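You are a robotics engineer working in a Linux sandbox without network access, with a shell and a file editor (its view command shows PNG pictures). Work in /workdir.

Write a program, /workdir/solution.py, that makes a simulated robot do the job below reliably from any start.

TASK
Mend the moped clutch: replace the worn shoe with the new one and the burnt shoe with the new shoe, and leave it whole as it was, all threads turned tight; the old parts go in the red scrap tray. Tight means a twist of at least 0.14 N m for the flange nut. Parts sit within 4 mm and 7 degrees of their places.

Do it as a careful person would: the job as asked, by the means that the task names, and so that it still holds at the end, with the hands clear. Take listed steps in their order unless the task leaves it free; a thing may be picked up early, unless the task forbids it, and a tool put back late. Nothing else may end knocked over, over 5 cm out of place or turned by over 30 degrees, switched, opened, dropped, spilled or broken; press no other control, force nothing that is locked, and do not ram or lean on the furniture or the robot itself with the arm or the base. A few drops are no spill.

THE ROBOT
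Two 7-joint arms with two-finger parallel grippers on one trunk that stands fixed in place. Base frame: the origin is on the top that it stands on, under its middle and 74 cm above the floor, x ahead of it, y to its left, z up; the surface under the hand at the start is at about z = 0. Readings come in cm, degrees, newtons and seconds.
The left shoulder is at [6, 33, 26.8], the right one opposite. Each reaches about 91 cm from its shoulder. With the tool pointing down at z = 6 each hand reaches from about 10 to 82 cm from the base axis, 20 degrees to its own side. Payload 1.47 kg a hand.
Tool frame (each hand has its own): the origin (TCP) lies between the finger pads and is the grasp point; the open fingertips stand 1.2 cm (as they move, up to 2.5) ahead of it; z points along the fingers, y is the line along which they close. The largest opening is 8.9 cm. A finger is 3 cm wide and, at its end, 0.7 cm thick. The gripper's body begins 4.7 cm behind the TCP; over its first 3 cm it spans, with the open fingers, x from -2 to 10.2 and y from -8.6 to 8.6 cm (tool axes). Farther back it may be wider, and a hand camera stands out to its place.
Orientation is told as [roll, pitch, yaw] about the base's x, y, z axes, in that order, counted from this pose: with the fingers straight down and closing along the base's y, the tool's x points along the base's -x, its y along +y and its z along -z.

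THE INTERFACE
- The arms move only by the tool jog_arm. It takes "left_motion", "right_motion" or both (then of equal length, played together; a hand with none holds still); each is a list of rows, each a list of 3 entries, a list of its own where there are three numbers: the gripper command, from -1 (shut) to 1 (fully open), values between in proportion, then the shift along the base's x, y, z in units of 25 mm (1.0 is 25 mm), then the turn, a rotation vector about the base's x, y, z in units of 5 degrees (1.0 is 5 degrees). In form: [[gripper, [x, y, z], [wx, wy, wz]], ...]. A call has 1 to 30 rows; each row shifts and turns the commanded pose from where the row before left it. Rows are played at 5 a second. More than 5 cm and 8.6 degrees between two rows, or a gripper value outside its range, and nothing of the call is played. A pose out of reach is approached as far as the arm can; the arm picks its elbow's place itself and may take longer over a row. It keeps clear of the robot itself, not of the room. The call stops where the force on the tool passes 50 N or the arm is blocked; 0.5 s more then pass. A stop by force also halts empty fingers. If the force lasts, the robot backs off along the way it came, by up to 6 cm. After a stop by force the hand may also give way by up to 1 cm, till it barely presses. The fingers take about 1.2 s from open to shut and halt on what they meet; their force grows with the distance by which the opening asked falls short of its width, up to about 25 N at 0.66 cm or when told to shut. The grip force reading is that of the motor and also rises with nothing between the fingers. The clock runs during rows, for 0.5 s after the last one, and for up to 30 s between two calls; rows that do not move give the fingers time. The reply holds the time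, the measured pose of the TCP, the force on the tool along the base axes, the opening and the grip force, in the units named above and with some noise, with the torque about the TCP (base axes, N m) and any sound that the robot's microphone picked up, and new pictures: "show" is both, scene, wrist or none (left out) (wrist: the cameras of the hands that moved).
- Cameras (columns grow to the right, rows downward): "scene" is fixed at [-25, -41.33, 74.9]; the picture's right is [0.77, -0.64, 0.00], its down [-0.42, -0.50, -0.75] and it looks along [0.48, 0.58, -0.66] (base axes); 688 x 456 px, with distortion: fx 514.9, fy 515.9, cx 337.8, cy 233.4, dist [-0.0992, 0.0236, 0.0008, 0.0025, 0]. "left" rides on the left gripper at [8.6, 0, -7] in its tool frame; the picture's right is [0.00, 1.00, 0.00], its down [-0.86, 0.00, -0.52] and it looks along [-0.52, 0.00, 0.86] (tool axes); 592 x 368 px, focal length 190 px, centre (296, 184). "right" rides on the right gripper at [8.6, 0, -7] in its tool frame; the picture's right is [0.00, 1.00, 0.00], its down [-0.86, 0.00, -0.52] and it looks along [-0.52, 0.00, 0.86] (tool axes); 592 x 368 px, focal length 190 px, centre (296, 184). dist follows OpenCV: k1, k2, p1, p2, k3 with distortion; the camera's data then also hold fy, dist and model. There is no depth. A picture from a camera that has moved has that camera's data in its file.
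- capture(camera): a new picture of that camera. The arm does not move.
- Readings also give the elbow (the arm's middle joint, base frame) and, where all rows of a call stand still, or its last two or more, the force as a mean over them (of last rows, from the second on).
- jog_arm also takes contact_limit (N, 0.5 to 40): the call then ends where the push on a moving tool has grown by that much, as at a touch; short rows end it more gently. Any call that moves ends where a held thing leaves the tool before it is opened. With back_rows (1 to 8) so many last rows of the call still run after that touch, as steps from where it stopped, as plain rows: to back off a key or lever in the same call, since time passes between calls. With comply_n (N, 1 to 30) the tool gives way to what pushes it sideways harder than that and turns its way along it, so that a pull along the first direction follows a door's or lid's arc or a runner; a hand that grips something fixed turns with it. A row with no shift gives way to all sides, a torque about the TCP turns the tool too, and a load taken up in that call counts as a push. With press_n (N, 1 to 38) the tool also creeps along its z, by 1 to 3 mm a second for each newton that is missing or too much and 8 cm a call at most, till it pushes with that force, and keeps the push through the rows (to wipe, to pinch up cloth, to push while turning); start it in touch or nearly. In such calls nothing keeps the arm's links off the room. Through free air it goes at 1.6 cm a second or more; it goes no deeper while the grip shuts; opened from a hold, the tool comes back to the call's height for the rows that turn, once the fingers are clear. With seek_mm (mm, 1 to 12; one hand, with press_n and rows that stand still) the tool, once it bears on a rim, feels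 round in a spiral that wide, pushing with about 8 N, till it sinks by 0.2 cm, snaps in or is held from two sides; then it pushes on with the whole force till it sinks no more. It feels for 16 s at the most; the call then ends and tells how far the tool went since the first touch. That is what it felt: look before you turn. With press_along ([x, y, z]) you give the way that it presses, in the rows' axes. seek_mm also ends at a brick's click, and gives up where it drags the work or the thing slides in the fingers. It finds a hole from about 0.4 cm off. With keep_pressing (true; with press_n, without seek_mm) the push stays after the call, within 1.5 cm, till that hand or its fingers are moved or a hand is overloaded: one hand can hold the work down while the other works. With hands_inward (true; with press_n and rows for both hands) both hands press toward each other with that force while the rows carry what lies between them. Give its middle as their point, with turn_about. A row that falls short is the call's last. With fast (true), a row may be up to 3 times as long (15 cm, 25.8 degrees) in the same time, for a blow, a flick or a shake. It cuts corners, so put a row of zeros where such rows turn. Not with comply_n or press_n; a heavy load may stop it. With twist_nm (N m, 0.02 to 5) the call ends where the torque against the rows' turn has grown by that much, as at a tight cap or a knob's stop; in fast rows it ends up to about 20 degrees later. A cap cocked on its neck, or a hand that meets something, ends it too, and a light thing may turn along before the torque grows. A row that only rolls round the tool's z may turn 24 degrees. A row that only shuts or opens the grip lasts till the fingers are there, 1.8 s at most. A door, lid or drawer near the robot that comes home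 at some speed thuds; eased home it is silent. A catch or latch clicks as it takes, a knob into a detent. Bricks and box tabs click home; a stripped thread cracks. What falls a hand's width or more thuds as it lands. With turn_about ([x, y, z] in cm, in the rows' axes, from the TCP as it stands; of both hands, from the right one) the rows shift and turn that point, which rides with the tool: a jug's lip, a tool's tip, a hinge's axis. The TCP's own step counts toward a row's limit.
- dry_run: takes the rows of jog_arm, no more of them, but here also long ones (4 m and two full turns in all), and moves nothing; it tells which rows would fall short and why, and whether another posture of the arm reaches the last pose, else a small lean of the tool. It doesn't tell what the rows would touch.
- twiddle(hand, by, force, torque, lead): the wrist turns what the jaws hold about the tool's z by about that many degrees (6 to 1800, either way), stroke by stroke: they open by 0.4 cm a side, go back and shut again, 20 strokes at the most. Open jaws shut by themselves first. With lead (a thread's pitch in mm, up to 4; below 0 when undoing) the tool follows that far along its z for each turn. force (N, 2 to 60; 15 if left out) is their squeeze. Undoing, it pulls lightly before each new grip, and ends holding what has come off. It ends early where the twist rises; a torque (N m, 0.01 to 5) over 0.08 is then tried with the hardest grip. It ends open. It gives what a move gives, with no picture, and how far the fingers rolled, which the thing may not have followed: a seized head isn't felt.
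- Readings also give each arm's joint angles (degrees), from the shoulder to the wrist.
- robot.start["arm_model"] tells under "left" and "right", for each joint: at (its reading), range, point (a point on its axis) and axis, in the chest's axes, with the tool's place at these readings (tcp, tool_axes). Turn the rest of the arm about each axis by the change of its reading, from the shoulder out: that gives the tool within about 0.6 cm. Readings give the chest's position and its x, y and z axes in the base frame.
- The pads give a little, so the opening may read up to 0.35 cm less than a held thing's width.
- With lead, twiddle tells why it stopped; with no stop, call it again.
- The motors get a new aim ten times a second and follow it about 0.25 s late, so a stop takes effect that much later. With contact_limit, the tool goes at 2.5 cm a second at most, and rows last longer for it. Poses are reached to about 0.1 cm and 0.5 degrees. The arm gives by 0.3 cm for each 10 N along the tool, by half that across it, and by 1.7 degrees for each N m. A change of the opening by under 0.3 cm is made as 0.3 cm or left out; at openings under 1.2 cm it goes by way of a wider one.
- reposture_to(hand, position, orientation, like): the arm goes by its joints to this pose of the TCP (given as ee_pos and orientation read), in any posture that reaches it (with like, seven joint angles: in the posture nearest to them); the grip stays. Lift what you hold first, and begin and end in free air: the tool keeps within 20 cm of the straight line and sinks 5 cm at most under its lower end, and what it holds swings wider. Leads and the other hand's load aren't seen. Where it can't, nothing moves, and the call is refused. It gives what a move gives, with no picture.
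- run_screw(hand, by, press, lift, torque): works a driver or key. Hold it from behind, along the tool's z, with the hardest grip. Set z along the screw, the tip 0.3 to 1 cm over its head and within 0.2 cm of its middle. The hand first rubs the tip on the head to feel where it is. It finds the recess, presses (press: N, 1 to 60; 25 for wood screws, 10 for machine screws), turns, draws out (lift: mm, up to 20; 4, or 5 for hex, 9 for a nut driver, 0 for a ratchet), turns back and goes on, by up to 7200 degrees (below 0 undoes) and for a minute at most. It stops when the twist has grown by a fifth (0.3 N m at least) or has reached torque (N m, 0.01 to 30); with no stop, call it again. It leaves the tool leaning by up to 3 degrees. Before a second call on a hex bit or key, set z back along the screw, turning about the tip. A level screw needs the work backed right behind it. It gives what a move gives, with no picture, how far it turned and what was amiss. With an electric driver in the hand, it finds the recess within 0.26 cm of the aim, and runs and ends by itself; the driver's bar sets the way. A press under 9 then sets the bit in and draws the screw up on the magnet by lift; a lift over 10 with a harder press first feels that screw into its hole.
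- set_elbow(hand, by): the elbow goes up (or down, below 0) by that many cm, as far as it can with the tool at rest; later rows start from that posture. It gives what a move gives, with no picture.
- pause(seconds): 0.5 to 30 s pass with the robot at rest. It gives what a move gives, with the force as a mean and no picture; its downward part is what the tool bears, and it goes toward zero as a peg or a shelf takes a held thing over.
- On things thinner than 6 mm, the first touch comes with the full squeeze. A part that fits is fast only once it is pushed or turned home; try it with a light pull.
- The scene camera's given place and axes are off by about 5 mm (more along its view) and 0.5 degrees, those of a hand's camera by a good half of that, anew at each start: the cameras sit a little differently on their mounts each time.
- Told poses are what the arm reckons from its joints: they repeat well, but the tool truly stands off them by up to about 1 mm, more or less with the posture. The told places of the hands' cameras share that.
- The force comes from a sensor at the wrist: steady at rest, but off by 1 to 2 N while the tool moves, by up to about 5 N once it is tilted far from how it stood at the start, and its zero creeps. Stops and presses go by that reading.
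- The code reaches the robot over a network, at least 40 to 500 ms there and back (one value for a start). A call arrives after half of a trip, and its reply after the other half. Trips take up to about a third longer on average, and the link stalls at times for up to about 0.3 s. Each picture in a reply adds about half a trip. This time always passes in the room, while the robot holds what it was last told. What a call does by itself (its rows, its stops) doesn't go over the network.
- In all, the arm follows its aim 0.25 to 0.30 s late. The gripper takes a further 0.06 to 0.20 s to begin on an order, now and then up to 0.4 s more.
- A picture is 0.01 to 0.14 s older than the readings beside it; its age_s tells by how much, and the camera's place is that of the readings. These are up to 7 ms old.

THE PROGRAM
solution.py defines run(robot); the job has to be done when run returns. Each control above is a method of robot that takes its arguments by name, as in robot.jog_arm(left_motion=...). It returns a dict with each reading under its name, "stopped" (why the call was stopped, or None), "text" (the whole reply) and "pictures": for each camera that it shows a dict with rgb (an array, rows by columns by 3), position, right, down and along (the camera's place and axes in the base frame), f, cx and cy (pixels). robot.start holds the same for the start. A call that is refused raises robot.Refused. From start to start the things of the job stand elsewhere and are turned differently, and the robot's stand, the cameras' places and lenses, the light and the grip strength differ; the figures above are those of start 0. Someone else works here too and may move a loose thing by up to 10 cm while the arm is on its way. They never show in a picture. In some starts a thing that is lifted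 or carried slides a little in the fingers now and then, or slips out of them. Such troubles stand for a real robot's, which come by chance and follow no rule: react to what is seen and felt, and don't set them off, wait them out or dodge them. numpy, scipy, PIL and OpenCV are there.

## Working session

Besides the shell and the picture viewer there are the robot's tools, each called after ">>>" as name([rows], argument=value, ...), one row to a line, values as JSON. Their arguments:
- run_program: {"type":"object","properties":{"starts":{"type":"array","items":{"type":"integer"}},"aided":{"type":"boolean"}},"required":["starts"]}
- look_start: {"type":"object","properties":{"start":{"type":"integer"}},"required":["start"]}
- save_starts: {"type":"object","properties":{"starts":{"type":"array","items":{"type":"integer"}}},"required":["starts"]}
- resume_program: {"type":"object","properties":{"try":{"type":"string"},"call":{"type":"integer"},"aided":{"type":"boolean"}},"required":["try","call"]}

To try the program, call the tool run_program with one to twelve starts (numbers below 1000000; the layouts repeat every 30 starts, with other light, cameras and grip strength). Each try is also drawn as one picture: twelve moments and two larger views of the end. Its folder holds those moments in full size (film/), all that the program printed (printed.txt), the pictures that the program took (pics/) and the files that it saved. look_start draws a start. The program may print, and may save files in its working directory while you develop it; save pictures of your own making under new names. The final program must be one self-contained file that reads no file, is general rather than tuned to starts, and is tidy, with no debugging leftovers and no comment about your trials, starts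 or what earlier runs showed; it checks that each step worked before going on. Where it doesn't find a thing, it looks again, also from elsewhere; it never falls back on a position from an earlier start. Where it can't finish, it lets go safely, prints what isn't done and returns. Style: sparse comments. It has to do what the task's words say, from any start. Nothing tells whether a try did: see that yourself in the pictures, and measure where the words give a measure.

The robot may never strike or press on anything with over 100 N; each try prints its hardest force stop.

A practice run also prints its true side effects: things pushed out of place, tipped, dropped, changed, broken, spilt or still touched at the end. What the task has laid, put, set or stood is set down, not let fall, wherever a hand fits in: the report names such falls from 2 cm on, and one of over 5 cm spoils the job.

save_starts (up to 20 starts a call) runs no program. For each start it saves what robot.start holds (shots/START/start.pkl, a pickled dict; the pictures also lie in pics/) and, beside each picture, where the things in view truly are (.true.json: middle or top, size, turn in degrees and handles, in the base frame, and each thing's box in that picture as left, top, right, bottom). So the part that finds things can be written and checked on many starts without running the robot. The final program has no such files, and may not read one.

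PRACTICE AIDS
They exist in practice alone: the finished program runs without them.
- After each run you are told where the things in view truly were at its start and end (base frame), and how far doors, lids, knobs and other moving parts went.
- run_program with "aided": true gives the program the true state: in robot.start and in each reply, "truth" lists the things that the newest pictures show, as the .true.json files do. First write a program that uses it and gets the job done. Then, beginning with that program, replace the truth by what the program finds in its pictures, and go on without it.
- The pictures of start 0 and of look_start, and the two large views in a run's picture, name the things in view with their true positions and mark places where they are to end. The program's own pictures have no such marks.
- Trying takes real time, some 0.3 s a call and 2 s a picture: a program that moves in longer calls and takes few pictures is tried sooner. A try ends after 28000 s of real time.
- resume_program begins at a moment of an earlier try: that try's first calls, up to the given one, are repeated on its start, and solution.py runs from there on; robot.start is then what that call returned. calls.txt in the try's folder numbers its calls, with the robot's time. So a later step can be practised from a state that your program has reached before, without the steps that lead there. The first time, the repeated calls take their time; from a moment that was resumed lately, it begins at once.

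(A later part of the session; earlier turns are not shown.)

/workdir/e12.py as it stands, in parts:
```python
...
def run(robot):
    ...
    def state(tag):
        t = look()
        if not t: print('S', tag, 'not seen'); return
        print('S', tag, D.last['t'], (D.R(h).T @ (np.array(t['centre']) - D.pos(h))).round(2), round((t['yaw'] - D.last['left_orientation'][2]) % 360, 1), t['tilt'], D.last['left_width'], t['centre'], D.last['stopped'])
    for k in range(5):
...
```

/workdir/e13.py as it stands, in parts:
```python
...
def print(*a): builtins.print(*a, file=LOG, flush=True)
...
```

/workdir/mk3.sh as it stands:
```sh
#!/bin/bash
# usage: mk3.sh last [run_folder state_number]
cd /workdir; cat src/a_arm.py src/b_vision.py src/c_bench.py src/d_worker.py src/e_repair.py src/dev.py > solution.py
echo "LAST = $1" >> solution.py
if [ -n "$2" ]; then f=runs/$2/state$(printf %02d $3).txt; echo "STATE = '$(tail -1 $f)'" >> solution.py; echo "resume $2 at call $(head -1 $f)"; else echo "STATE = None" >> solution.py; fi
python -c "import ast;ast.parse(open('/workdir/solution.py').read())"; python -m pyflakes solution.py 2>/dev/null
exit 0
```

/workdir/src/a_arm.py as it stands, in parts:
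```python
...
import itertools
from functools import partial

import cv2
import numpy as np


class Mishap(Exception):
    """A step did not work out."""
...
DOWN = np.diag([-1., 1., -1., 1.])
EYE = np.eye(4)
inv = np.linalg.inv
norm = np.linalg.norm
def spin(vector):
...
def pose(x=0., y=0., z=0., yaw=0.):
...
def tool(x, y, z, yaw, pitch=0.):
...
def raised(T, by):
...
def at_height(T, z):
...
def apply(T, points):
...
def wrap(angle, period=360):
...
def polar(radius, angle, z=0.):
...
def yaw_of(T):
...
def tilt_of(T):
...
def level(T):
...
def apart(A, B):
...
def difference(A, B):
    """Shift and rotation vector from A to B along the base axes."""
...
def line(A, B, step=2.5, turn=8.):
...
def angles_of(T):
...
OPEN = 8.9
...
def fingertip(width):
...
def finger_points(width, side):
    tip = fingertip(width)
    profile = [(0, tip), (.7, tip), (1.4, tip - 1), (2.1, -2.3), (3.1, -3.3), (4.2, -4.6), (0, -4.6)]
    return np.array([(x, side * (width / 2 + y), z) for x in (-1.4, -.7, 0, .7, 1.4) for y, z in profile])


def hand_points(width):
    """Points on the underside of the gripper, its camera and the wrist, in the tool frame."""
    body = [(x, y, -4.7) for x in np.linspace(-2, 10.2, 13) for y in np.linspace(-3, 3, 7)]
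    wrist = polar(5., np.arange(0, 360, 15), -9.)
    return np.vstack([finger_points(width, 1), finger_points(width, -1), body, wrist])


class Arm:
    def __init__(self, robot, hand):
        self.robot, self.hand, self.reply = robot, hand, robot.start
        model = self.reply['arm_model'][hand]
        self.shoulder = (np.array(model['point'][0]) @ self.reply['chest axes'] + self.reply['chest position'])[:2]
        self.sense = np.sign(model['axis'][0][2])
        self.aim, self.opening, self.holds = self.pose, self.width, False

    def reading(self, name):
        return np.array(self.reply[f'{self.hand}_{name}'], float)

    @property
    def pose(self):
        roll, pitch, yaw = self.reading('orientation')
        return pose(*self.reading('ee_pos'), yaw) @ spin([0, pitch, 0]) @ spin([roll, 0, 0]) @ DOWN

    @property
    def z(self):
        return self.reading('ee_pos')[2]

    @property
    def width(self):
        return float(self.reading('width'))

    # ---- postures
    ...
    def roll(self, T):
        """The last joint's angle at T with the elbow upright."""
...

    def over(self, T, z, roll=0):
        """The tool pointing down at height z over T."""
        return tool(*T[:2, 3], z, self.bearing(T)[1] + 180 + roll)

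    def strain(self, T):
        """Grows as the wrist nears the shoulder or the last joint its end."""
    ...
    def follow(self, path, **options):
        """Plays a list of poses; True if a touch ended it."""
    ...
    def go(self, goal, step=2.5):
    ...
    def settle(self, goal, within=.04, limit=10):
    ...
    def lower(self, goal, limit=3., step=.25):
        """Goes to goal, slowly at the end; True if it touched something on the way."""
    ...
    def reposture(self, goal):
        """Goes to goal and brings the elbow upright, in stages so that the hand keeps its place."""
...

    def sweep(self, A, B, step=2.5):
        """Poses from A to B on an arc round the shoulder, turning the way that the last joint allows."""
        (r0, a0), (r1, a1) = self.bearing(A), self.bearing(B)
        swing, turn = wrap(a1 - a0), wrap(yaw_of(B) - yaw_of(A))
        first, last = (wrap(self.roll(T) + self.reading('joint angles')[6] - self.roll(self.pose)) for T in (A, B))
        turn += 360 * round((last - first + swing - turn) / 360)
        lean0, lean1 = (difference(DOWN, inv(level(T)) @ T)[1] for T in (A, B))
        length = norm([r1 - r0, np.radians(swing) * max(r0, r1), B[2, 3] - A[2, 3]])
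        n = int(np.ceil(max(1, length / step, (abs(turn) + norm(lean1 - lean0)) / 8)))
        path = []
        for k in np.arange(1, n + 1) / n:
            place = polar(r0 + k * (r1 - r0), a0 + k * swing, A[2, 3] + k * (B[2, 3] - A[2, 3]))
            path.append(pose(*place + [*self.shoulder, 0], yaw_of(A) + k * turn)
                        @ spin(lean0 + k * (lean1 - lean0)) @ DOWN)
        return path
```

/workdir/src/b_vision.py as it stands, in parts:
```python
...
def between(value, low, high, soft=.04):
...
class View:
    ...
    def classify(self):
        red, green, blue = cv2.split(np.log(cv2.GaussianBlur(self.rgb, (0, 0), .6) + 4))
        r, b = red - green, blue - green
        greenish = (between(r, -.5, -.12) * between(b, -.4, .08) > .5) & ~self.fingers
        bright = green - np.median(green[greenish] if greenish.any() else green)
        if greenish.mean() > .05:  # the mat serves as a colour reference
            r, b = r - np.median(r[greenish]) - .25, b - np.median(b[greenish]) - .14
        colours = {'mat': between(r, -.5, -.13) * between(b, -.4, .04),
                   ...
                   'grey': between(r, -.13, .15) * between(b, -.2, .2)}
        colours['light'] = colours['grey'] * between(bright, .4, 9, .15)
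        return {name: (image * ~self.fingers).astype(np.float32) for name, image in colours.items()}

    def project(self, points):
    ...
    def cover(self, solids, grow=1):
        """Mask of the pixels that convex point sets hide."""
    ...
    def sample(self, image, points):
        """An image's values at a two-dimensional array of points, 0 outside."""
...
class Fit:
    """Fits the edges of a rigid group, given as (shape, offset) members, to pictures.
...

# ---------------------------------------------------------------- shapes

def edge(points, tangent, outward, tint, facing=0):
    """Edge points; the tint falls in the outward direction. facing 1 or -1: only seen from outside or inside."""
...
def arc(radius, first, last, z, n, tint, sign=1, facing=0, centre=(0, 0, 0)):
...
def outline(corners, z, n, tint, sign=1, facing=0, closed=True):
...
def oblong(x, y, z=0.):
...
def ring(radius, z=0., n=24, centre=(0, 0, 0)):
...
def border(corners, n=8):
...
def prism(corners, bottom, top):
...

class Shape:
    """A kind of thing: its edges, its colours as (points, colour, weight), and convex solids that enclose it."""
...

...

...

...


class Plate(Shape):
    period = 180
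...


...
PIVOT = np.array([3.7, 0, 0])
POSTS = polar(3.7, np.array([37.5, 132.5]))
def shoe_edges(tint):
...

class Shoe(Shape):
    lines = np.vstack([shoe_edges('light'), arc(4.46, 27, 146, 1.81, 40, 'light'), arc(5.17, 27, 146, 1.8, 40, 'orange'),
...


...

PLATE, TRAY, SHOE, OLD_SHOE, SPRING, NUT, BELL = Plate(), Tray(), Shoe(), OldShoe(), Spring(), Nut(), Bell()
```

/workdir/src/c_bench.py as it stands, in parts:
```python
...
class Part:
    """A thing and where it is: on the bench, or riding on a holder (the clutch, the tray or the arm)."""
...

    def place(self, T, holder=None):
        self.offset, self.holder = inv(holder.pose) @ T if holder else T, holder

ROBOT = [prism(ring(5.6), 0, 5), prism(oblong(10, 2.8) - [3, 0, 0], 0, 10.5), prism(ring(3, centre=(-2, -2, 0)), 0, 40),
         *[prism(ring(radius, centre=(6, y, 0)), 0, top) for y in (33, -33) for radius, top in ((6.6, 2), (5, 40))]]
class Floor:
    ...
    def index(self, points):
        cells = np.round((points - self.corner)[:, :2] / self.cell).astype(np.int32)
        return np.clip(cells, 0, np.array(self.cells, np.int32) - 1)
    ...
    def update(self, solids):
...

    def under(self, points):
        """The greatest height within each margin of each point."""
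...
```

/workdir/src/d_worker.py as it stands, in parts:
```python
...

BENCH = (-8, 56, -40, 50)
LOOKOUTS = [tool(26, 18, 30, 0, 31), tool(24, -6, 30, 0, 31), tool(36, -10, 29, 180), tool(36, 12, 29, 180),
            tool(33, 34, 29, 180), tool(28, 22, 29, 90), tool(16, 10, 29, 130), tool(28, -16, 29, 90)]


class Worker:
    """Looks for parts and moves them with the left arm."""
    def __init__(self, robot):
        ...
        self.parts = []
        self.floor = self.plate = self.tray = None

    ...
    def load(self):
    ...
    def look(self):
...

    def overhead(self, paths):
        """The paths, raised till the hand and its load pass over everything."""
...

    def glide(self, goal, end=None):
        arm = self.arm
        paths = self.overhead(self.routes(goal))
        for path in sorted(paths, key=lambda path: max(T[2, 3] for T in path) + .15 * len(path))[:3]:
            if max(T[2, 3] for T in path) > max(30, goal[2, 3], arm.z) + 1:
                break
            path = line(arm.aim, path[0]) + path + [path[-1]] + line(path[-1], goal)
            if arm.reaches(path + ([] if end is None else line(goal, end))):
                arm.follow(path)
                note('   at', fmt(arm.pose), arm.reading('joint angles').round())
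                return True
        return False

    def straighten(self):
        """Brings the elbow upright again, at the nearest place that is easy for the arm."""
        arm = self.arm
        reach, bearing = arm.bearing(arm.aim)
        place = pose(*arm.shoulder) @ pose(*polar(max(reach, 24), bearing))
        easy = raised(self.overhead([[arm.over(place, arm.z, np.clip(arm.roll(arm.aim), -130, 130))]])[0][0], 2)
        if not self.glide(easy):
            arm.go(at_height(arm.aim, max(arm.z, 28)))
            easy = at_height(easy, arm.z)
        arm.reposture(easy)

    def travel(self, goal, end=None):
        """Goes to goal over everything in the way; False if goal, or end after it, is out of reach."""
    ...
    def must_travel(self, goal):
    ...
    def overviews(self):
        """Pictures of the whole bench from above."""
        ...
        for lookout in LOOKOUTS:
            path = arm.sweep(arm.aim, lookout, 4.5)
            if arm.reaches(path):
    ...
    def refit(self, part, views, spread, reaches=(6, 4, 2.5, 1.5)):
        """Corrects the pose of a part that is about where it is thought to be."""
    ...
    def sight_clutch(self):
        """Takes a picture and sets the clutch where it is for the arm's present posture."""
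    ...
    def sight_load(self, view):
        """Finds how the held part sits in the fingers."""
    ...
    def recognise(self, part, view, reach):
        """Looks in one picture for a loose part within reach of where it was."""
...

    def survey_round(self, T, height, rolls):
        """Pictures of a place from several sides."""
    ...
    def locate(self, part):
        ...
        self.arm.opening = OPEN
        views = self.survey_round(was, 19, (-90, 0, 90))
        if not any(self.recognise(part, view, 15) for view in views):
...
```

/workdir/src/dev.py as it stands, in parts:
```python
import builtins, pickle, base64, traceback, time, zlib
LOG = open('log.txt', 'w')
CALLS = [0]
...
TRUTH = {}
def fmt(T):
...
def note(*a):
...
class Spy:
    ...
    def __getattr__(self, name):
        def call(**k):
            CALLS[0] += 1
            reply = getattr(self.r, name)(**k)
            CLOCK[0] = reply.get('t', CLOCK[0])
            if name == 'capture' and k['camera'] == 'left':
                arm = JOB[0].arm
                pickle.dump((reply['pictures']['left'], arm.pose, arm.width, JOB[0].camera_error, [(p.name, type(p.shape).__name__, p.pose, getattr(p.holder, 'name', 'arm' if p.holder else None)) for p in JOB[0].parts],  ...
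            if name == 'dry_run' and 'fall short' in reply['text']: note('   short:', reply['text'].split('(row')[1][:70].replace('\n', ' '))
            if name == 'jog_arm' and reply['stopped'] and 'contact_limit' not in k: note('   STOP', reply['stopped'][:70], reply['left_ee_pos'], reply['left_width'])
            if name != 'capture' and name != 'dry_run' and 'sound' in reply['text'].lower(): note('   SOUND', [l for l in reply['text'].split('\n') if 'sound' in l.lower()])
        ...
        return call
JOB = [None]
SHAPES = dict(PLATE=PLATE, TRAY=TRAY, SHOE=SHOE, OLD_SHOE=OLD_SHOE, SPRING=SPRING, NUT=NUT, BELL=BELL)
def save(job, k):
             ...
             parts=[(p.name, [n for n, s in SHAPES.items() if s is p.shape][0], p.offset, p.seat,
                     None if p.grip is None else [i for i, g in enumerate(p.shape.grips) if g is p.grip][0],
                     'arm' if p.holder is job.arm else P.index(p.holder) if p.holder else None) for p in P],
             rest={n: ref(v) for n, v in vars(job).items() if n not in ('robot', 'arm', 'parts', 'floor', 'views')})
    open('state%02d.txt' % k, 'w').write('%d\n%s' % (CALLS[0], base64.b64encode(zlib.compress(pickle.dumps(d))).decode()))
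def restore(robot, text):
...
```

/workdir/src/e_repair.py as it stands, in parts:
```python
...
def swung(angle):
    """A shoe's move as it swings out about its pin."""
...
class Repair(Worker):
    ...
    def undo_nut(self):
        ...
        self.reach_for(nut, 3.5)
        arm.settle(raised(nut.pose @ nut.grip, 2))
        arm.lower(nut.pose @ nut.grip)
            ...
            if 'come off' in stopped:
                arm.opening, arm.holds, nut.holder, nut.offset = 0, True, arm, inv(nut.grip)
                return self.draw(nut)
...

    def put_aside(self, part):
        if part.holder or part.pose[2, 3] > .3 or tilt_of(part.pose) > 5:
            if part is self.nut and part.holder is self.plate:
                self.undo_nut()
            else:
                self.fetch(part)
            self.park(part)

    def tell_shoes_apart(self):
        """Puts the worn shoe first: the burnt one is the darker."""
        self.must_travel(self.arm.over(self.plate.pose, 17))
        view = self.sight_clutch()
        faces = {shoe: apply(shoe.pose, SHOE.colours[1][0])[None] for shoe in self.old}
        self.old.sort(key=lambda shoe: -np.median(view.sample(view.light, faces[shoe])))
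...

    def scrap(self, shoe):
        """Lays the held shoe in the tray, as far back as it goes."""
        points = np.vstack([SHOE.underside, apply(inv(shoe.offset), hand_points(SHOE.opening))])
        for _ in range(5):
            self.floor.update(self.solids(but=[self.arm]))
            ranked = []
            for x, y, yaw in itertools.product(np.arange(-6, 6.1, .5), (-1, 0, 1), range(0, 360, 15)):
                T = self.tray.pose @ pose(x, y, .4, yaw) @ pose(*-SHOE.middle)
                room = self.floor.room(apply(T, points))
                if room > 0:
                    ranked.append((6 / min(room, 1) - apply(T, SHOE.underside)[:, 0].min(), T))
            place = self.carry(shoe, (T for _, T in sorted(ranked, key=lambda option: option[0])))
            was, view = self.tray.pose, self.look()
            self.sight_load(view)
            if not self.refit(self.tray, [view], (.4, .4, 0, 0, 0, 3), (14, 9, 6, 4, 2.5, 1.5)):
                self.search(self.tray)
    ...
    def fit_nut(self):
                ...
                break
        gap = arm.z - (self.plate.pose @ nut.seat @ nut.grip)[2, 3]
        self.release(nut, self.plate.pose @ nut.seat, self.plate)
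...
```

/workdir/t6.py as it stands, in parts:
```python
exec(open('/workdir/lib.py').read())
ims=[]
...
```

View /workdir/v/m.png

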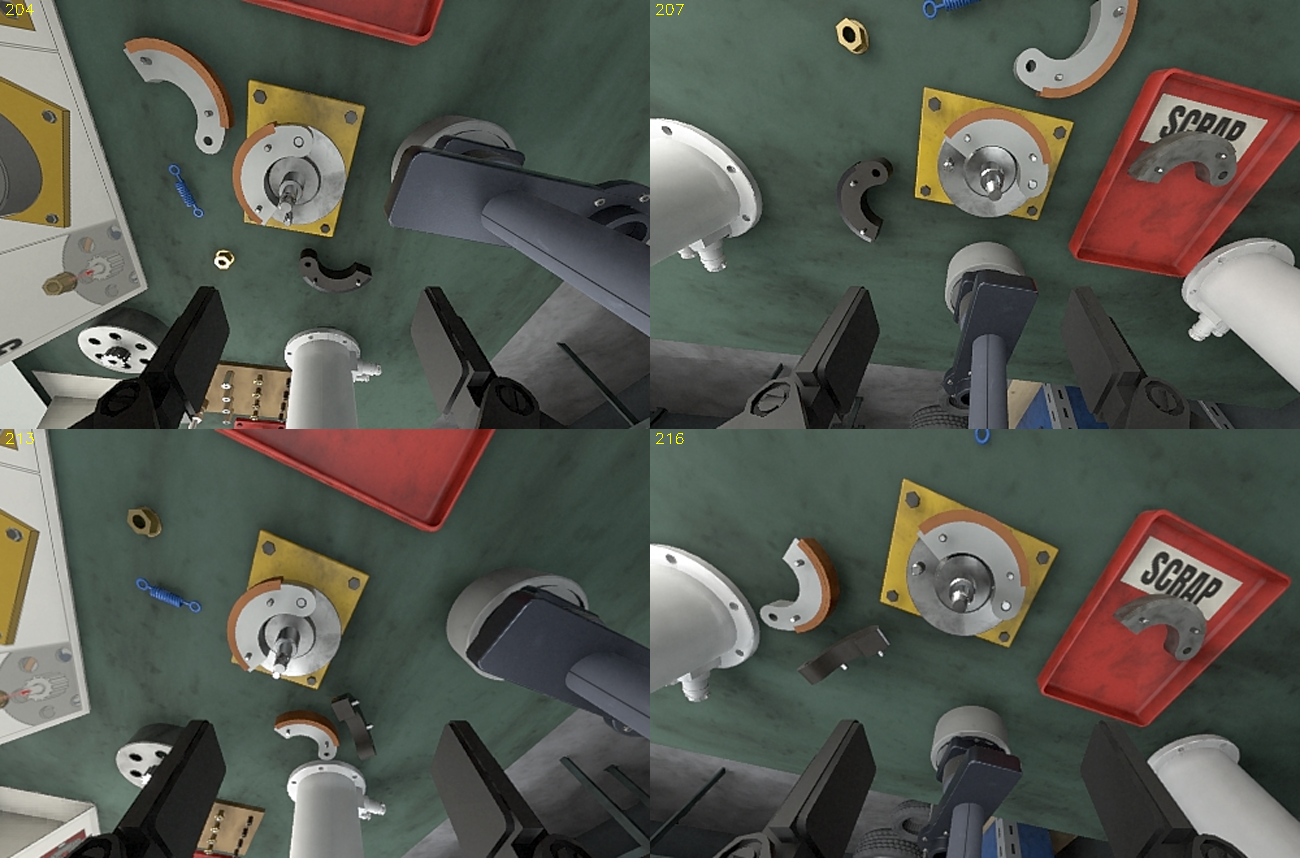

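```bash
cd /workdir && cp -r src old/src_v2 && python - <<'E'
p='/workdir/src/a_arm.py'; s=open(p).read()
s=s.replace("from functools import partial\n\nimport cv2\nimport numpy as np\n","from functools import cached_property, partial\n\nimport cv2\nimport numpy as np\nfrom scipy.ndimage import gaussian_filter1d\nfrom scipy.sparse import csgraph, csr_matrix\nfrom scipy.spatial import ConvexHull\nfrom scipy.spatial.transform import Rotation\n")
old=s[s.index("def hand_points"):s.index("class Arm:")]
s=s.replace(old,'''def hand_points(width):
    """Points on the underside of the gripper, its camera and the wrist, in the tool frame."""
    body = [(x, y, -4.7) for x in np.linspace(-2, 10.2, 9) for y in np.linspace(-3, 3, 5)]
    wrist = [polar(5.2, np.arange(0, 360, 20), z) for z in (-9, -14, -19, -24, -29)]
    return np.vstack([finger_points(width, 1), finger_points(width, -1), body, [(10.5, -3, -9), (10.5, 3, -9)], *wrist])


''')
s=s.replace("for x in (-1.4, -.7, 0, .7, 1.4) for y, z in profile","for x in (-1.4, -.5, .5, 1.4) for y, z in profile")
old=s[s.index("    def sweep(self"):]
s=s.replace(old,'''    # ---- ways, given as reach, bearing, the tool's turn against the bearing, its lean and its height

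    def unfold(self, T):
        reach, bearing = self.bearing(T)
        last_joint = wrap(self.roll(T) + self.reading('joint angles')[6] - self.roll(self.pose))
        turn = last_joint + 180 + wrap(yaw_of(T) - bearing - last_joint - 180)
        return np.array([reach, bearing, turn, *difference(DOWN, inv(level(T)) @ T)[1], T[2, 3]])

    def fold(self, way):
        """The poses along a way."""
        T = np.tile(EYE, (len(way), 1, 1))
        yaws = Rotation.from_rotvec(np.outer(way[:, 1] + way[:, 2], [0, 0, 1]), degrees=True)
        T[:, :3, :3] = (yaws * Rotation.from_rotvec(way[:, 3:6], degrees=True)).as_matrix()
        T[:, :3, 3] = polar(way[:, 0], way[:, 1], way[:, 6]) + [*self.shoulder, 0]
        return T @ DOWN

    @staticmethod
    def spans(A, B):
        """Level distance and angle between stations of a way."""
        change = B - A
        return (np.hypot(change[..., 0], np.radians(change[..., 1]) * (A + B)[..., 0] / 2),
                abs(change[..., 1] + change[..., 2]) + norm(change[..., 3:6], axis=-1))

    def pace(self, way, step, turn=8.):
        """A way in even stages of at most that step (one, or one for each leg) and turn."""
        distance, angle = self.spans(way[:-1], way[1:])
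        times = np.r_[0, np.maximum(np.hypot(distance, np.diff(way[:, 6])) / step, angle / turn).cumsum()]
        stages = np.linspace(0, times[-1], int(times[-1]) + 2)
        return np.transpose([np.interp(stages, times, column) for column in way.T])

    def sweep(self, goal, step):
        return list(self.fold(self.pace(np.array([self.unfold(self.aim), self.unfold(goal)]), step))[1:])
''')
open(p,'w').write(s)

p='/workdir/src/b_vision.py'; s=open(p).read()
old=s[s.index("class Shape:"):s.index("class Plate(")]
s=s.replace(old,'''def sector(inner, outer, first, last):
    return polar(np.array([[inner], [outer]]), np.linspace(first, last, 4)).reshape(-1, 3)


class Grip:
    """A pose of the tool in a part's frame, the width that it meets, and how far the fingers open for it."""

    def __init__(self, T, width, opening, cost=0.):
        self.pose, self.width, self.opening, self.cost = T, width, opening, cost


class Shape:
    """A kind of thing: its edges, its colours as (points, colour, weight), and the convex solids that it is made of.

    A loose one has grips for when it lies upright, and pinches (point, closing axis, width) for when it does not.
    It comes clear of its seat at rise, goes in with a force of push, and is home within that distance of the seat.
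    """
    period, yaw_step, spacing, score = 360, 6, 5., .6
    share, count = .5, 30
    lines, covers, seated_grips, hue = None, [], None, 'plain'

    @property
    def top(self):
        """Solids that rise above this height can hide the edges."""
        return max(self.lines[:, 2].max() + .6, 1.3)

    @cached_property
    def skin(self):
        """Points spread over the surface, in random order, and their outward normals."""
        rng, hulls = np.random.default_rng(0), [ConvexHull(solid) for solid in self.solids]
        faces = np.vstack([hull.points[hull.simplices] for hull in hulls])
        areas = norm(np.cross(faces[:, 1] - faces[:, 0], faces[:, 2] - faces[:, 0]), axis=1).cumsum()
        chosen = rng.permutation(np.searchsorted(areas, np.linspace(0, areas[-1], 1500, endpoint=False)))
        points = (faces[chosen] * rng.dirichlet((1, 1, 1), len(chosen))[..., None]).sum(1)
        normals = np.vstack([hull.equations[:, :3] for hull in hulls])[chosen]
        beyond = np.c_[points + .03 * normals, np.ones(len(points))]
        outside = np.all([(beyond @ hull.equations.T).max(1) > 0 for hull in hulls], 0)
        return points[outside], normals[outside]

    @cached_property
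    def points(self):
        return np.vstack(self.solids + [self.skin[0][:60]])

    def edges(self, eye):
        return self.lines


''')
old=s[s.index("class Shoe(Shape)"):s.index("PLATE, TRAY, SHOE")]
s=s.replace(old,'''def shoe_solids(radius):
    corners = [sector(2.5, radius, a, a + 32) for a in (24, 56, 88, 120)]
    corners += [sector(2.5, 4.88, 0, 24), ring(1.18, n=10, centre=PIVOT)]
    return [prism(c, 0, 1.85) for c in corners] + [prism(ring(.25, n=6, centre=post), 1.8, 2.8) for post in POSTS]


class Shoe(Shape):
    lines = np.vstack([shoe_edges('light'), arc(4.46, 27, 146, 1.81, 40, 'light'), arc(5.17, 27, 146, 1.8, 40, 'orange'),
                       outline(polar(np.array([4.5, 5.2]), 23.6), 1.8, 3, 'orange', closed=False),
                       outline(polar(np.array([5.2, 4.5]), 148.7), 1.8, 3, 'orange', closed=False)])
    face = polar(np.array([[3.], [3.9]]), np.arange(-10, 150, 8), 1.8).reshape(-1, 3)
    around = np.vstack([polar(6., np.arange(0, 160, 12), 1.8), polar(1.6, np.arange(30, 150, 20), 1.8),
                        polar(3.7, np.array([-32, 166]), 1.8)])
    colours = [(polar(4.83, np.arange(28, 146, 5), 1.8), 'orange', .4), (face, 'light', .35),
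               (around, 'light', -.25), (around, 'mat', .25)]
    solids = shoe_solids(5.18)
    share, play = .7, (.3, .15, .3, 1, 3, 3)
    rise, push, home, seated_grips = 2.2, 4.5, .35, 3
    grips = [Grip(tool(*polar(3.7, angle, .75 + .024 * abs(lean)), angle + side) @ spin([0, lean, 0]) @ pose(z=-2),
                  3., 4.1, .8 * abs(lean) + .06 * abs(angle - 85))
             for lean in (0, 10, -10, 18, -18, 26, -26) for side in (90, -90)
             for angle in (85, 73, 97, 61, 109, 49, 121, 37, 133)]
    pinches = ([(polar(3.7, angle, .9), polar(1, angle), 2.75) for angle in range(20, 150, 15)]
               + [(PIVOT + [0, 0, .9], polar(1, angle), 2.4) for angle in (-20, 0, 20)]
               + [(polar(3.7, angle, .9), (0, 0, 1), 1.8) for angle in (0, 70, 85, 100)])


class OldShoe(Shoe):
    lines = np.vstack([shoe_edges('any'), arc(4.92, 27, 146, 1.8, 40, 'any')])
    colours = [(Shoe.face, 'grey', .65), (Shoe.around, 'grey', -.35), (Shoe.around, 'mat', .35)]
    solids = shoe_solids(4.95)
    share = .6


class Spring(Shape):
    period, spacing, count, hue = 180, 2.5, 20, 'blue'
    eyes = np.array([(2.5, 0, 0), (-2.5, 0, 0)])
    lines = np.vstack([np.vstack([arc(.54, first, first + 280, .16, 14, 'blue', centre=eye),
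                                  arc(.31, 0, 360, .16, 12, 'blue', -1, centre=eye)])
                       for eye, first in zip(eyes, (-140, 40))])
    colours = [(np.array([(x, y, .55) for x in np.linspace(-1.2, 1.2, 9) for y in (-.25, 0, .25)]), 'blue', .6),
               (np.vstack([ring(.42, .15, 8, eye) for eye in eyes]), 'blue', .4),
               (border(oblong(3.6, 1.1, .5)), 'blue', -.8)]
    solids = ([prism(ring(.5, n=10), -1.45, 1.45)[:, ::-1] + [0, 0, .54]]
              + [prism(ring(.54, n=10, centre=eye), 0, .18) for eye in eyes])
    play = (.2, .1, .1, 1, 2, 1.5)
    rise, push, home = 1.4, 2.5, .45
    grips = [Grip(pose(yaw=yaw) @ tool(1.9, 0, 2.72, 0), 1.04, 1.9) for yaw in (0, 180)]
    pinches = ([((x, 0, .54), polar(1, angle)[::-1], 1.04) for x in (0, 1.9, -1.9) for angle in range(0, 180, 20)]
               + [((0, 0, .1), (1, 0, 0), 6.1)])

    def edges(self, eye):
        side = np.cross([1, 0, 0], eye - [0, 0, .56])
        side /= norm(side)
        axis = np.linspace([-1.1, 0, .56], [1.1, 0, .56], 10)
        return np.vstack([self.lines] + [edge(axis + .48 * s, [1, 0, 0], s, 'blue') for s in (side, -side)])


class Nut(Shape):
    period, yaw_step, spacing, count, score, hue = 60, 15, 2.5, 14, .5, 'brass'
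    lines = np.vstack([outline(ring(.99, n=6), 1.28, 4, 'yellow', facing=-1),
                       arc(.48, 0, 360, 1.28, 16, 'yellow', -1), arc(1.08, 0, 360, .1, 30, 'yellow', facing=1)])
    colours = [(ring(.72, 1.28, 12), 'brass', .65), (ring(2.1, .6), 'mat', .35), (ring(2.1, .6), 'brass', -.6)]
    solids = [prism(ring(1.08, n=12), 0, .25), prism(ring(.99, n=6), .25, 1.3)]
    play = (.15, .1, .1, .3, 1, 1)
    rise, push, home = 1.05, 3., .22
    grips = [Grip(tool(0, 0, 2.8, yaw), 1.68, 3.2) for yaw in range(0, 360, 60)]
    pinches = [((0, 0, .65), polar(1, angle), 2.) for angle in range(0, 180, 15)]


class Bell(Shape):
    period, spacing, count = 60, 8., 50
    holes = polar(3.6, np.arange(30, 360, 60))
    lines = np.vstack([arc(5.57, 0, 360, 3.36, 120, 'any', facing=-1), arc(5.65, 0, 360, 0, 80, 'any', facing=1)]
                      + [arc(.81, 0, 360, 3.38, 16, 'light', -1, centre=hole) for hole in holes])
    colours = [(np.vstack([ring(5., 3.4), polar(3.6, np.arange(0, 360, 60), 3.4)]), 'light', .7),
               (holes + [0, 0, 3.4], 'light', -.3), (ring(6.8, 3.4), 'mat', .3), (ring(6.4, 3.4), 'light', -.4)]
    solids = [prism(ring(5.65), 0, 3.4), prism(ring(1.56, n=12), 3.4, 5.)]
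    play = (.2, .15, .3, 1, 2, 3)
    rise, push, home = 6.8, 7., .3
    grips = [Grip(tool(0, 0, 6.05, yaw), 3.1, 4.6) for yaw in range(0, 360, 30)]
    pinches = ([((0, 0, 4.7), polar(1, angle), 3.1) for angle in range(0, 180, 15)]
               + [(polar(4.8, angle, 1.7), (0, 0, 1), 3.4) for angle in range(0, 360, 30)])


''')
s=s.replace('''        colours['light'] = colours['grey'] * between(bright, .4, 9, .15)
''','''        colours['light'] = colours['grey'] * between(bright, .4, 9, .15)
        colours['plain'] = between(r, -.13, .7) * between(b, -.7, .2)
''')
open(p,'w').write(s)

p='/workdir/src/c_bench.py'; s=open(p).read()
s=s.replace('''    def place(self, T, holder=None):''','''    @property
    def upright(self):
        """Whether it lies the right way up on the bare mat."""
        return not self.holder and self.offset[2, 3] < .2 and tilt_of(self.offset) < 3

    def place(self, T, holder=None):''')
s=s.replace("cells = np.round((points - self.corner)[:, :2] / self.cell).astype(np.int32)","cells = np.round((points[..., :2] - self.corner[:2]) / self.cell).astype(np.int32)")
old=s[s.index("    def under(self"):]
s=s.replace(old,'''    def under(self, points, margin):
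        """The greatest height near each point; margin counts through the margins."""
        cells = self.index(points)
        return self.layers[margin, cells[..., 0], cells[..., 1]]

    def room(self, points):
        """How far points stay sideways from anything higher, up to 4 cm; -1 if they meet something."""
        clear = (self.under(points, slice(None)) < points[:, 2] + .1).all(1)
        return self.margins[clear.sum() - 1] if clear[0] else -1

    def lift(self, poses, points, from_end, lowest):
        """How far each pose has to rise for its points to pass over everything, more closely near a way's ends."""
        moved = points @ poses[:, :3, :3].transpose(0, 2, 1) + poses[:, None, :3, 3]
        care = np.minimum(from_end, 3)[:, None]
        ground = self.under(moved, care.astype(int)) + .4 + .27 * care
        return (np.maximum(ground, np.minimum(lowest, 4 * from_end[:, None])) - moved[..., 2]).max(1)


class Route:
    """Ways from where the arm is to a goal. With a load they keep low and over bare mat, where a fall does no harm."""

    def __init__(self, arm, floor, load, goal):
        self.arm, self.floor, self.load = arm, floor, load
        self.ends = np.array([arm.unfold(arm.aim), arm.unfold(goal)])
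        points = [hand_points(arm.width), finger_points(arm.opening or 1, 1), finger_points(arm.opening or 1, -1)]
        self.points = np.vstack(points + ([apply(load.offset, load.shape.points)] if load else []))

    def from_end(self, way):
        return np.min([distance + angle / 8 for distance, angle in (Arm.spans(way, end) for end in self.ends)], 0)

    def heights(self, way):
        """The least height of the tool at each station."""
        return way[:, 6] + self.floor.lift(self.arm.fold(way), self.points, self.from_end(way), 3.3 if self.load else 5.5)

    def detour(self):
        """The best way through a lattice of reaches, bearings and stages of the wrist's turn."""
        stages = np.linspace(*self.ends, 2 + int(norm(np.diff(self.ends[:, 2:6], axis=0)) / 15))
        reaches = np.union1d(self.ends[:, 0], np.arange(20, 70, 2))
        bearings = np.union1d(self.ends[:, 1], np.arange(-120, 40, 3))
        lattice = np.tile(stages[:, None, None], (1, len(reaches), len(bearings), 1))
        lattice[..., 0], lattice[..., 1] = reaches[:, None], bearings
        shape, stations = lattice.shape[:3], lattice.reshape(-1, 7)
        heights = np.concatenate([self.heights(layer.reshape(-1, 7)) for layer in lattice])
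        excess = heights - heights.min() if self.load else .15 * np.maximum(heights - self.ends[:, 6].max(), 0)
        toll = 1 + excess + .5 * np.maximum(23 - stations[:, 0], 0)
        numbers = np.pad(np.arange(len(stations)).reshape(shape), 1, constant_values=-1)
        onward = np.array([np.roll(numbers, move, (0, 1, 2))[1:-1, 1:-1, 1:-1].ravel()
                           for move in itertools.product((0, -1), (-1, 0, 1), (-1, 0, 1)) if any(move)])
        here, there = np.nonzero(onward >= 0)[1], onward[onward >= 0]
        distance, angle = Arm.spans(stations[here], stations[there])
        cost = (np.hypot(distance, angle / 4) + .5 * abs(heights[here] - heights[there])) * (toll[here] + toll[there])
        first, last = (np.ravel_multi_index((stage, reaches.searchsorted(end[0]), bearings.searchsorted(end[1])), shape)
                       for stage, end in zip((0, shape[0] - 1), self.ends))
        _, before = csgraph.dijkstra(csr_matrix((cost + 1e-6, (here, there)), (len(stations),) * 2), indices=first,
                                     return_predecessors=True)
        chain = [last]
        while chain[0] != first:
            chain.insert(0, before[chain[0]])
        return stations[chain]

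    def path(self, way):
        """Poses along a way, with its corners rounded, at heights that clear everything."""
        way = self.arm.pace(way, .6, 3)
        way[1:-1] = gaussian_filter1d(way, 1.2, 0, mode='nearest')[1:-1]
        heights = np.maximum(self.heights(way), 0 if self.load else np.linspace(*self.ends[:, 6], len(way)))
        heights[[0, -1]] = self.ends[:, 6]
        rows = np.arange(len(way))
        way[:, 6] = (heights - .8 * np.maximum(abs(rows - rows[:, None]) - 1, 0)).max(1)
        way = np.vstack([self.ends[0], way, self.ends[1]])
        steps = np.minimum(1.2 + .5 * self.from_end(way[1:]), 2.5 if self.load else 4)
        return list(self.arm.fold(self.arm.pace(way, steps))[1:])

    def paths(self):
        yield self.path(self.detour())
        yield self.path(self.ends)
''')
open(p,'w').write(s)

p='/workdir/src/d_worker.py'; s=open(p).read()
old=s[s.index("    def overhead(self"):s.index("    def travel(self")]
s=s.replace(old,'''    def glide(self, goal, end=None):
        arm = self.arm
        self.floor.update(self.solids(but=[arm]))
        for path in Route(arm, self.floor, self.load, goal).paths():
            low = max(T[2, 3] for T in path) < max(30, goal[2, 3], arm.z) + 2
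            if low and arm.reaches(path + ([] if end is None else line(goal, end))):
                note('   path', len(path), ' '.join('%.0f' % T[2, 3] for T in path) if self.load else '')
                arm.follow(path)
                note('   at', fmt(arm.pose), arm.reading('joint angles').round())
                return True
        return False

    def straighten(self):
        """Brings the elbow upright again, at the nearest place that is easy for the arm."""
        arm = self.arm
        self.floor.update(self.solids(but=[arm]))
        easy = arm.over(arm.aim, arm.z, np.clip(arm.roll(arm.aim), -130, 130), 24)
        lift = self.floor.lift(easy[None], Route(arm, self.floor, self.load, easy).points, np.array([9]), 3.3)[0]
        easy = raised(easy, max(lift + 2, 0))
        if not self.glide(easy):
            arm.go(at_height(arm.aim, max(arm.z, 28)))
            easy = at_height(easy, arm.z)
        arm.reposture(easy)

''')
s=s.replace("path = arm.sweep(arm.aim, lookout, 4.5)","path = arm.sweep(lookout, 4.5)")
i=s.index("    def survey_round(")
s=s[:i]+'''    def circle(self, T, height, rolls, back=0.):
        """Pictures of a place from several sides."""
        stations = (self.arm.over(T, height, roll, 23) @ pose(x=back) for roll in rolls)
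        return [self.look() for station in stations if self.travel(station)]

    def evidence(self, part, view):
        """How much each pixel speaks for the part being there."""
        others = [other for other in self.parts if other is not part]
        hue = cv2.morphologyEx(view.colours[part.shape.hue], cv2.MORPH_CLOSE, np.ones((4, 4), np.uint8))
        taken = view.cover(self.solids(but=[part]) + ROBOT)
        alike = view.cover([s for other in others if other.shape.hue == part.shape.hue for s in other.solids] + ROBOT, 2)
        return np.where(view.fingers, 0, hue * ~alike - (1 - hue) * np.where(taken, .4, 1)).astype(np.float32)

    def examine(self, part, views, reach):
        """Finds how a fallen part lies, within reach of where it is thought to be; False if it is not there."""
        shape = part.shape
        self.floor.update(self.solids(but=[part]))
        T, score = match_outline(shape, views, [self.evidence(part, view) for view in views], part.pose, reach, self.floor)
        note('examine', part.name, len(views), score, fmt(T), tilt_of(T))
        if score < .25:
            return False
        part.place(T)
        if tilt_of(T) < 50:
            yaws = np.arange(0, shape.period, 15) if shape.period < 90 else [0]
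            fit = max((Fit([(shape, EYE)], views, T @ pose(yaw=yaw), (.3, .3, .3, 6, 6, 6), self.solids())
                       for yaw in yaws), key=lambda fit: fit.share)
            note('   edges', fit, T)
            if fit.good:
                part.place(fit.pose)
            if abs(part.pose[2, 3]) < .3 and tilt_of(part.pose) < 6:
                part.place(at_height(level(part.pose), 0))
        return True

    def locate(self, part):
        """Finds a part that may have fallen anywhere near where it was."""
        arm = self.arm
        part.place(at_height(level(part.pose), 0))
        arm.go(at_height(arm.aim, max(arm.z, 19)))
        arm.opening = OPEN
        views = self.circle(part.pose, 19, (130, 45, -45, -130))
        if not (len(views) > 1 and self.examine(part, views, 20) or self.examine(part, list(self.overviews()), 45)):
            raise Mishap(f'the {part.name} is not to be seen')
        body = apply(part.pose, part.shape.points)
        views = self.circle(pose(*body.mean(0)), max(body[:, 2].max() + 7, 13), (-130, -65, 0, 65, 130), 3)
        if len(views) > 2:
            self.examine(part, views, 3)

    # ---- picking up and putting down

    def approach(self, part, grips, rise):
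        """Brings the hand to rise before the best of the grips that can be had, and returns that grip."""
        arm, options = self.arm, []
        self.floor.update(self.solids(but=[part, part.holder or part]))
        for grip in grips:
            T = part.pose @ grip.pose
            room = self.floor.room(apply(T, hand_points(grip.opening)))
            if room >= 0 and arm.strain(T) < 50:
                options.append((grip.cost + arm.strain(T) + 20 * (grip is not part.grip) + 14 / (room + .25), grip))
        for cost, grip in sorted(options, key=lambda option: option[0])[:30]:
            T, arm.opening = part.pose @ grip.pose, grip.opening
            if self.travel(raised(T @ AHEAD, rise - 3.2), T):
                note('approach', part.name, cost, len(options), grip.width, fmt(T))
                return grip
        raise Mishap(f'the {part.name} is out of reach')

    def grasp(self, part, grip):
        """Goes down over the part and shuts the fingers; backs off if it is not between them."""
        arm, hover, goal = self.arm, self.arm.aim, part.pose @ grip.pose
        above = at_height(goal @ AHEAD, arm.z)
        arm.follow(line(arm.aim, above) + line(above, goal @ AHEAD, .5), contact_limit=5)
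        arm.settle(goal @ AHEAD, .07)
        arm.lower(goal, 4, .35)
        offset, short = inv(arm.pose) @ part.pose, arm.z - goal[2, 3]
        if short < .4 and abs(arm.grip(0) - grip.width) < .6:
            arm.holds, part.holder, part.offset, self.held_by = True, arm, offset, grip
            note('gripped', part.name, arm.width, short, arm.reading('wrist_force'))
            return True
        note('missed', part.name, arm.width, short)
        arm.grip(grip.opening)
        arm.follow(line(arm.aim, arm.aim @ AHEAD, .8) + line(arm.aim @ AHEAD, hover))
        return False

    def odd_grips(self, part):
        """Grips for a part that lies anyhow, those that let it be turned upright being the cheaper."""
        skin, T = part.shape.skin[0], part.pose
        for (point, axis, width), side, lean, depth in itertools.product(
                part.shape.pinches, (1, -1), (0, 15, -15, 28, -28), (1.1, .7, .3)):
            x, y, z = side * T[:3, :3] @ axis
            if abs(z) < .65:
                opening = width + 1.3
                hand = tool(*apply(T, point), np.degrees(np.arctan2(-x, y))) @ spin([np.degrees(np.arcsin(-z)), 0, 0])
                hand = hand @ spin([0, lean, 0]) @ pose(z=depth - fingertip(opening))
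                along, across, ahead = apply(inv(hand) @ T, skin).T
                struck = (abs(along) < 1.6) & (ahead < fingertip(opening)) & (abs(abs(across) - opening / 2 - 1) < 1.2)
                if not struck.any() and ahead.min() > -4:
                    grip = inv(T) @ hand
                    cost = .3 * tilt_of(hand @ DOWN) + 20 * abs(z) - 12 * depth + 2 * norm(skin.mean(0) - point)
                    yield Grip(grip, width, opening, cost + .3 * tilt_of(righted(part.shape, grip, opening, 75)))

    def pick(self, part):
        """Picks a loose part up, if possible with its own grip."""
        for _ in range(8):
            if not part.upright:
                if self.grasp(part, self.approach(part, list(self.odd_grips(part)), 5)):
                    return self.draw(part)
                self.locate(part)
                continue
            grip, was = self.approach(part, part.shape.grips, 6.5), part.pose
            if not self.recognise(part, self.look(), 13):
                self.locate(part)
                continue
            shift, rotation = difference(was @ grip.pose, part.pose @ grip.pose)
            if norm(shift) < 1.2 and norm(rotation) < 10 and self.grasp(part, grip):
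                return
        raise Mishap(f'the {part.name} could not be picked up')

    def reach_for(self, part, rise):
        """Hovers over a part on the clutch and takes a close look."""
        part.grip = self.approach(part, part.shape.grips[:part.shape.seated_grips], rise)
        self.refit(part, [self.sight_clutch()], (.1, .1, .03, 0, 0, 2), (3, 2, 1.5))

    def draw(self, part):
        """Lifts the held part straight off what it lies on."""
        rise = part.shape.rise + .5 if apart(part.pose, self.plate.pose) < 6 else 2
        if self.arm.follow(line(self.arm.aim, raised(self.arm.aim, rise), .35), contact_limit=20):
            self.release(part, part.pose)
            raise Mishap(f'the {part.name} is stuck')

    def lift_off(self, part):
        for _ in range(3):
            self.reach_for(part, 6)
            if self.grasp(part, part.grip):
                return self.draw(part)
        raise Mishap(f'the {part.name} could not be gripped')

    def fetch(self, part):
        """Gets the part in hand from wherever it is."""
        if part.holder is self.plate:
            self.lift_off(part)
        elif part is not self.load:
            self.pick(part)

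    def release(self, part, T, holder=None):
        part.place(T, holder)
        self.arm.grip(self.held_by.opening)
        self.arm.follow(line(self.arm.aim, raised(self.arm.aim @ pose(z=-2.5), .5), .6))

    def set_down(self, part, place, holder=None):
        """Lowers the held part till it stands; False if it meets something too early."""
        arm, hover = self.arm, self.arm.aim
        goal = place @ inv(part.offset)
        if arm.follow(line(arm.aim, raised(goal, 1.2), .4), contact_limit=4):
            arm.go(hover)
            return False
        arm.lower(raised(goal, -.8 if tilt_of(place) < 3 else 0), 2.5, .18)
        note('set down', part.name, arm.z - goal[2, 3], fmt(part.pose), fmt(arm.pose))
        self.release(part, pose(*part.pose[:2, 3] - place[:2, 3]) @ place, holder)
        return True

    def carry(self, part, places):
        """Carries the held part over the first of the places that is in reach, and returns that place."""
        within = (T for T in places if self.arm.strain(T @ inv(part.offset)) < 9)
        for place in itertools.islice(within, 16):
            goal = place @ inv(part.offset)
            if self.travel(raised(goal, 3.5), goal):
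                return place
        raise Mishap(f'there is no place for the {part.name}')

    def park(self, part):
        """Sets the held part down on free mat, as near to upright as may be, where its own grip can be had."""
        arm, shape, opening, taken = self.arm, part.shape, self.held_by.opening, []
        rest = righted(shape, inv(part.offset), opening, 75)
        points = np.vstack([shape.points, apply(inv(part.offset), hand_points(opening))])
        own = np.vstack([shape.points, apply(part.grip.pose, hand_points(part.grip.opening))])
        points = np.vstack([apply(rest, points), own]) + [0, 0, .05]
        for _ in range(4):
            self.floor.update(self.solids(but=[arm]) + taken)
            ranked = []
            for x, y in itertools.product(range(10, 52, 2), range(-36, 44, 2)):
                if 23 < arm.bearing(pose(x, y))[0] < 66 and self.floor.room(np.array([[x, y, 0.]])) == 4:
                    for turn in range(-180, 180, 30):
                        T = pose(x, y, 0, yaw_of(arm.pose) - yaw_of(rest @ inv(part.offset)) + turn)
                        room = self.floor.room(apply(T, points))
                        if room > 0:
                            ranked.append((30 / room + .3 * apart(T, self.plate.pose) + abs(turn) / 90, T))
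            ranked = (T for _, T in sorted(ranked, key=lambda option: option[0]))
            place = self.carry(part, (T @ rest for T in ranked if arm.strain(T @ part.grip.pose) < 4))
            if self.set_down(part, place):
                if self.held_by not in shape.grips:
                    self.locate(part)
                elif not part.upright:
                    part.place(at_height(level(part.pose), 0))
                return
            taken += [apply(place, prism(ring(6), 0, 3))]
        raise Mishap(f'the {part.name} could not be set down')

    def insert(self, part, seat):
        """Lowers the held part onto its seat on the clutch; True if it has gone home."""
        arm, shape = self.arm, part.shape
        self.must_travel(raised(self.plate.pose @ seat @ inv(part.offset), shape.rise + .7))
        for miss in [np.zeros(3)] * 2 + list(ring(.13, n=4)):
            if not self.sight_load(self.sight_clutch()) and miss.any():
                break
            goal = pose(*miss) @ self.plate.pose @ seat @ inv(part.offset)
            arm.settle(raised(goal, shape.rise))
            note('insert', part.name, fmt(goal), fmt(arm.pose))
            arm.lower(raised(goal, -.25), shape.push, .15 if shape.rise < 3 else .25)
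            note('   down', arm.z - goal[2, 3], fmt(arm.pose), arm.reading('wrist_force'), arm.reading('moment'))
            if arm.z < goal[2, 3] + shape.home:
                return True
            arm.follow(line(arm.aim, raised(goal, shape.rise + .4), .5))
        return False

    def bring_home(self, part, seat):
        """Ends with the part held on its seat; if the grip is of no use, it is set down and gripped anew."""
        for _ in range(8):
            self.fetch(part)
            if self.held_by is part.grip and self.insert(part, seat):
                return
            self.park(part)
        raise Mishap(f'the {part.name} does not go into its place')

    def sits(self, part, seat, turn=5.):
        """Checks from two sides that a part lies on its seat, and notes where it is."""
        views = self.circle(self.plate.pose, 16, (45, -45))
        if not views:
            raise Mishap('the clutch is not to be seen')
        self.refit(self.plate, views, (.1, .1, .07, 0, 0, .1))
        if not self.refit(part, views, (.15, .15, .3, 4, 4, 3)):
            self.locate(part)
            return False
        error = inv(seat) @ part.offset
        note('sits', part.name, fmt(error))
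        if error[2, 3] > .4 or tilt_of(error) > 5:
            return False
        part.offset = at_height(level(part.offset), seat[2, 3])
        self.refit(part, views, (.1, .1, .03, 0, 0, 2), (3, 2, 1.5))
        note('     ', part.name, fmt(inv(seat) @ part.offset))
        return apart(seat, part.offset) < .3 and abs(wrap(yaw_of(part.offset) - yaw_of(seat))) < turn
'''
s=s.replace("self.floor = self.plate = self.tray = None","self.floor = self.plate = self.held_by = None")
s=s.replace("BENCH = (-8, 56, -40, 50)\n","BENCH = (-8, 56, -40, 50)\nAHEAD = pose(z=-3.2)\n")
s=s.replace('''class Worker:''','''def righted(shape, grip, opening, most):
    """The pose on the mat, about the origin, that is nearest to upright with the tool leaning by most degrees or less."""
    x, y, z = -grip[:3, 2]
    lean = np.degrees(np.arccos(np.clip(z, -1, 1)))
    axis = np.array([y, -x, 0]) / np.hypot(x, y) if np.hypot(x, y) > 1e-3 else grip[:3, 1]
    hand = apply(grip, hand_points(opening))
    for angle in np.r_[np.arange(max(lean - most, 0), lean, 5), lean]:
        T = spin(axis * angle)
        body = apply(T, shape.points)
        gap = body[:, 2].min() - apply(T, hand)[:, 2].min()
        if gap < .9:
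            break
    return pose(*-body.mean(0)[:2], max(gap, 0) - body[:, 2].min()) @ T if angle or gap > .2 else EYE


class Worker:''')
open(p,'w').write(s)

p='/workdir/src/a_arm.py'; s=open(p).read()
s=s.replace('''    def over(self, T, z, roll=0):
        """The tool pointing down at height z over T."""
        return tool(*T[:2, 3], z, self.bearing(T)[1] + 180 + roll)
''','''    def over(self, T, z, roll=0, nearest=0):
        """The tool pointing down at height z over T, but no nearer to the shoulder than nearest."""
        reach, bearing = self.bearing(T)
        return tool(*self.shoulder + polar(max(reach, nearest), bearing)[:2], z, bearing + 180 + roll)
''')
open(p,'w').write(s)

p='/workdir/src/b_vision.py'; s=open(p).read()
s=s.replace('''# ---------------------------------------------------------------- shapes
''','''def match_outline(shape, views, evidence, near, reach, floor):
    """The pose, in any orientation, at which a shape covers most evidence, and how well (1 at best)."""
    rng = np.random.default_rng(0)
    middle = shape.skin[0].mean(0)
    skin, normals = (shape.skin[0] - middle).astype(np.float32), shape.skin[1].astype(np.float32)
    size = norm(skin, axis=1).mean()

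    def scores(turns, places, images, n):
        R = turns.as_matrix().astype(np.float32).transpose(0, 2, 1)
        points, outward, total = skin[:n] @ R + places[:, None].astype(np.float32), normals[:n] @ R, 0
        for view, image in zip(views, images):
            sight = view.camera[:3, 3] - places
            facing = (outward @ (sight / norm(sight, axis=1)[:, None])[..., None].astype(np.float32))[..., 0]
            total += 4 * (np.maximum(facing, 0) * view.sample(image, points)).mean(1) / len(views)
        sunk = np.clip(floor.under(points, 0) - points[..., 2], 0, .6).mean(1)
        return total - sunk - .5 * np.maximum(-points[..., 2].min(1), 0)

    step = max(.4, reach / 70)
    xs, ys = (np.arange(-reach, reach + step, step) + centre for centre in apply(near, middle)[:2])
    grid = np.stack(np.meshgrid(xs, ys, np.arange(.5, 13, .5), indexing='ij'), -1).reshape(len(xs), -1, 3)
    hull = np.mean([view.sample(cv2.GaussianBlur(image, (0, 0), 2 * size), grid) for view, image in zip(views, evidence)], 0)
    weight = np.exp(12 * (hull - .02 * grid[..., 2]).ravel().astype(float))
    places = grid.reshape(-1, 3)[rng.choice(weight.size, 6000, p=weight / weight.sum())]
    places += rng.normal(0, .25 * size, places.shape)
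    turns = Rotation.from_quat(rng.normal(size=(len(places), 4)) * np.where(rng.random((len(places), 1)) < .2, [.1, .1, 1, 1], 1))
    for stage in range(8):
        scale, n = .75 ** stage, int(80 * 1.42 ** stage)
        images = [cv2.GaussianBlur(image, (0, 0), .6 + size * scale) for image in evidence]
        best = scores(turns, places, images, n)
        keep = np.argsort(-best)[:len(best) // 2]
        turns, places, best = turns[keep], places[keep], best[keep]
        for _ in range(6 + 7 * stage):
            stride = scale * rng.random((len(best), 1))
            new_turns = Rotation.from_rotvec(rng.normal(0, .35, places.shape) * stride) * turns
            new_places = places + rng.normal(0, .2 * size, places.shape) * stride
            score = scores(new_turns, new_places, images, n)
            better = score > best
            turns = Rotation.from_quat(np.where(better[:, None], new_turns.as_quat(), turns.as_quat()))
            places, best = np.where(better[:, None], new_places, places), np.maximum(score, best)
    k = best.argmax()
    return pose(*places[k]) @ spin(turns[k].as_rotvec(degrees=True)) @ pose(*-middle), float(best[k])


# ---------------------------------------------------------------- shapes
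''')
open(p,'w').write(s)

p='/workdir/src/e_repair.py'; s=open(p).read()
s=s.replace("self.survey_round(","self.circle(").replace("nut.pose @ nut.grip","nut.pose @ nut.grip.pose").replace("nut.seat @ nut.grip)","nut.seat @ nut.grip.pose)")
s=s.replace("arm.opening, arm.holds, nut.holder, nut.offset = 0, True, arm, inv(nut.grip)","arm.opening, arm.holds, self.held_by = 0, True, nut.grip\n                nut.holder, nut.offset = arm, inv(nut.grip.pose)")
old=s[s.index("    def put_aside"):s.index("    def tell_shoes")]
s=s.replace(old,'''    def put_aside(self, part):
        if part is self.nut and part.holder is self.plate:
            self.undo_nut()
        for _ in range(6):
            if part.upright:
                return
            self.fetch(part)
            self.park(part)
        raise Mishap(f'the {part.name} does not come to lie upright')

''')
s=s.replace("SHOE.colours[1][0]","SHOE.face")
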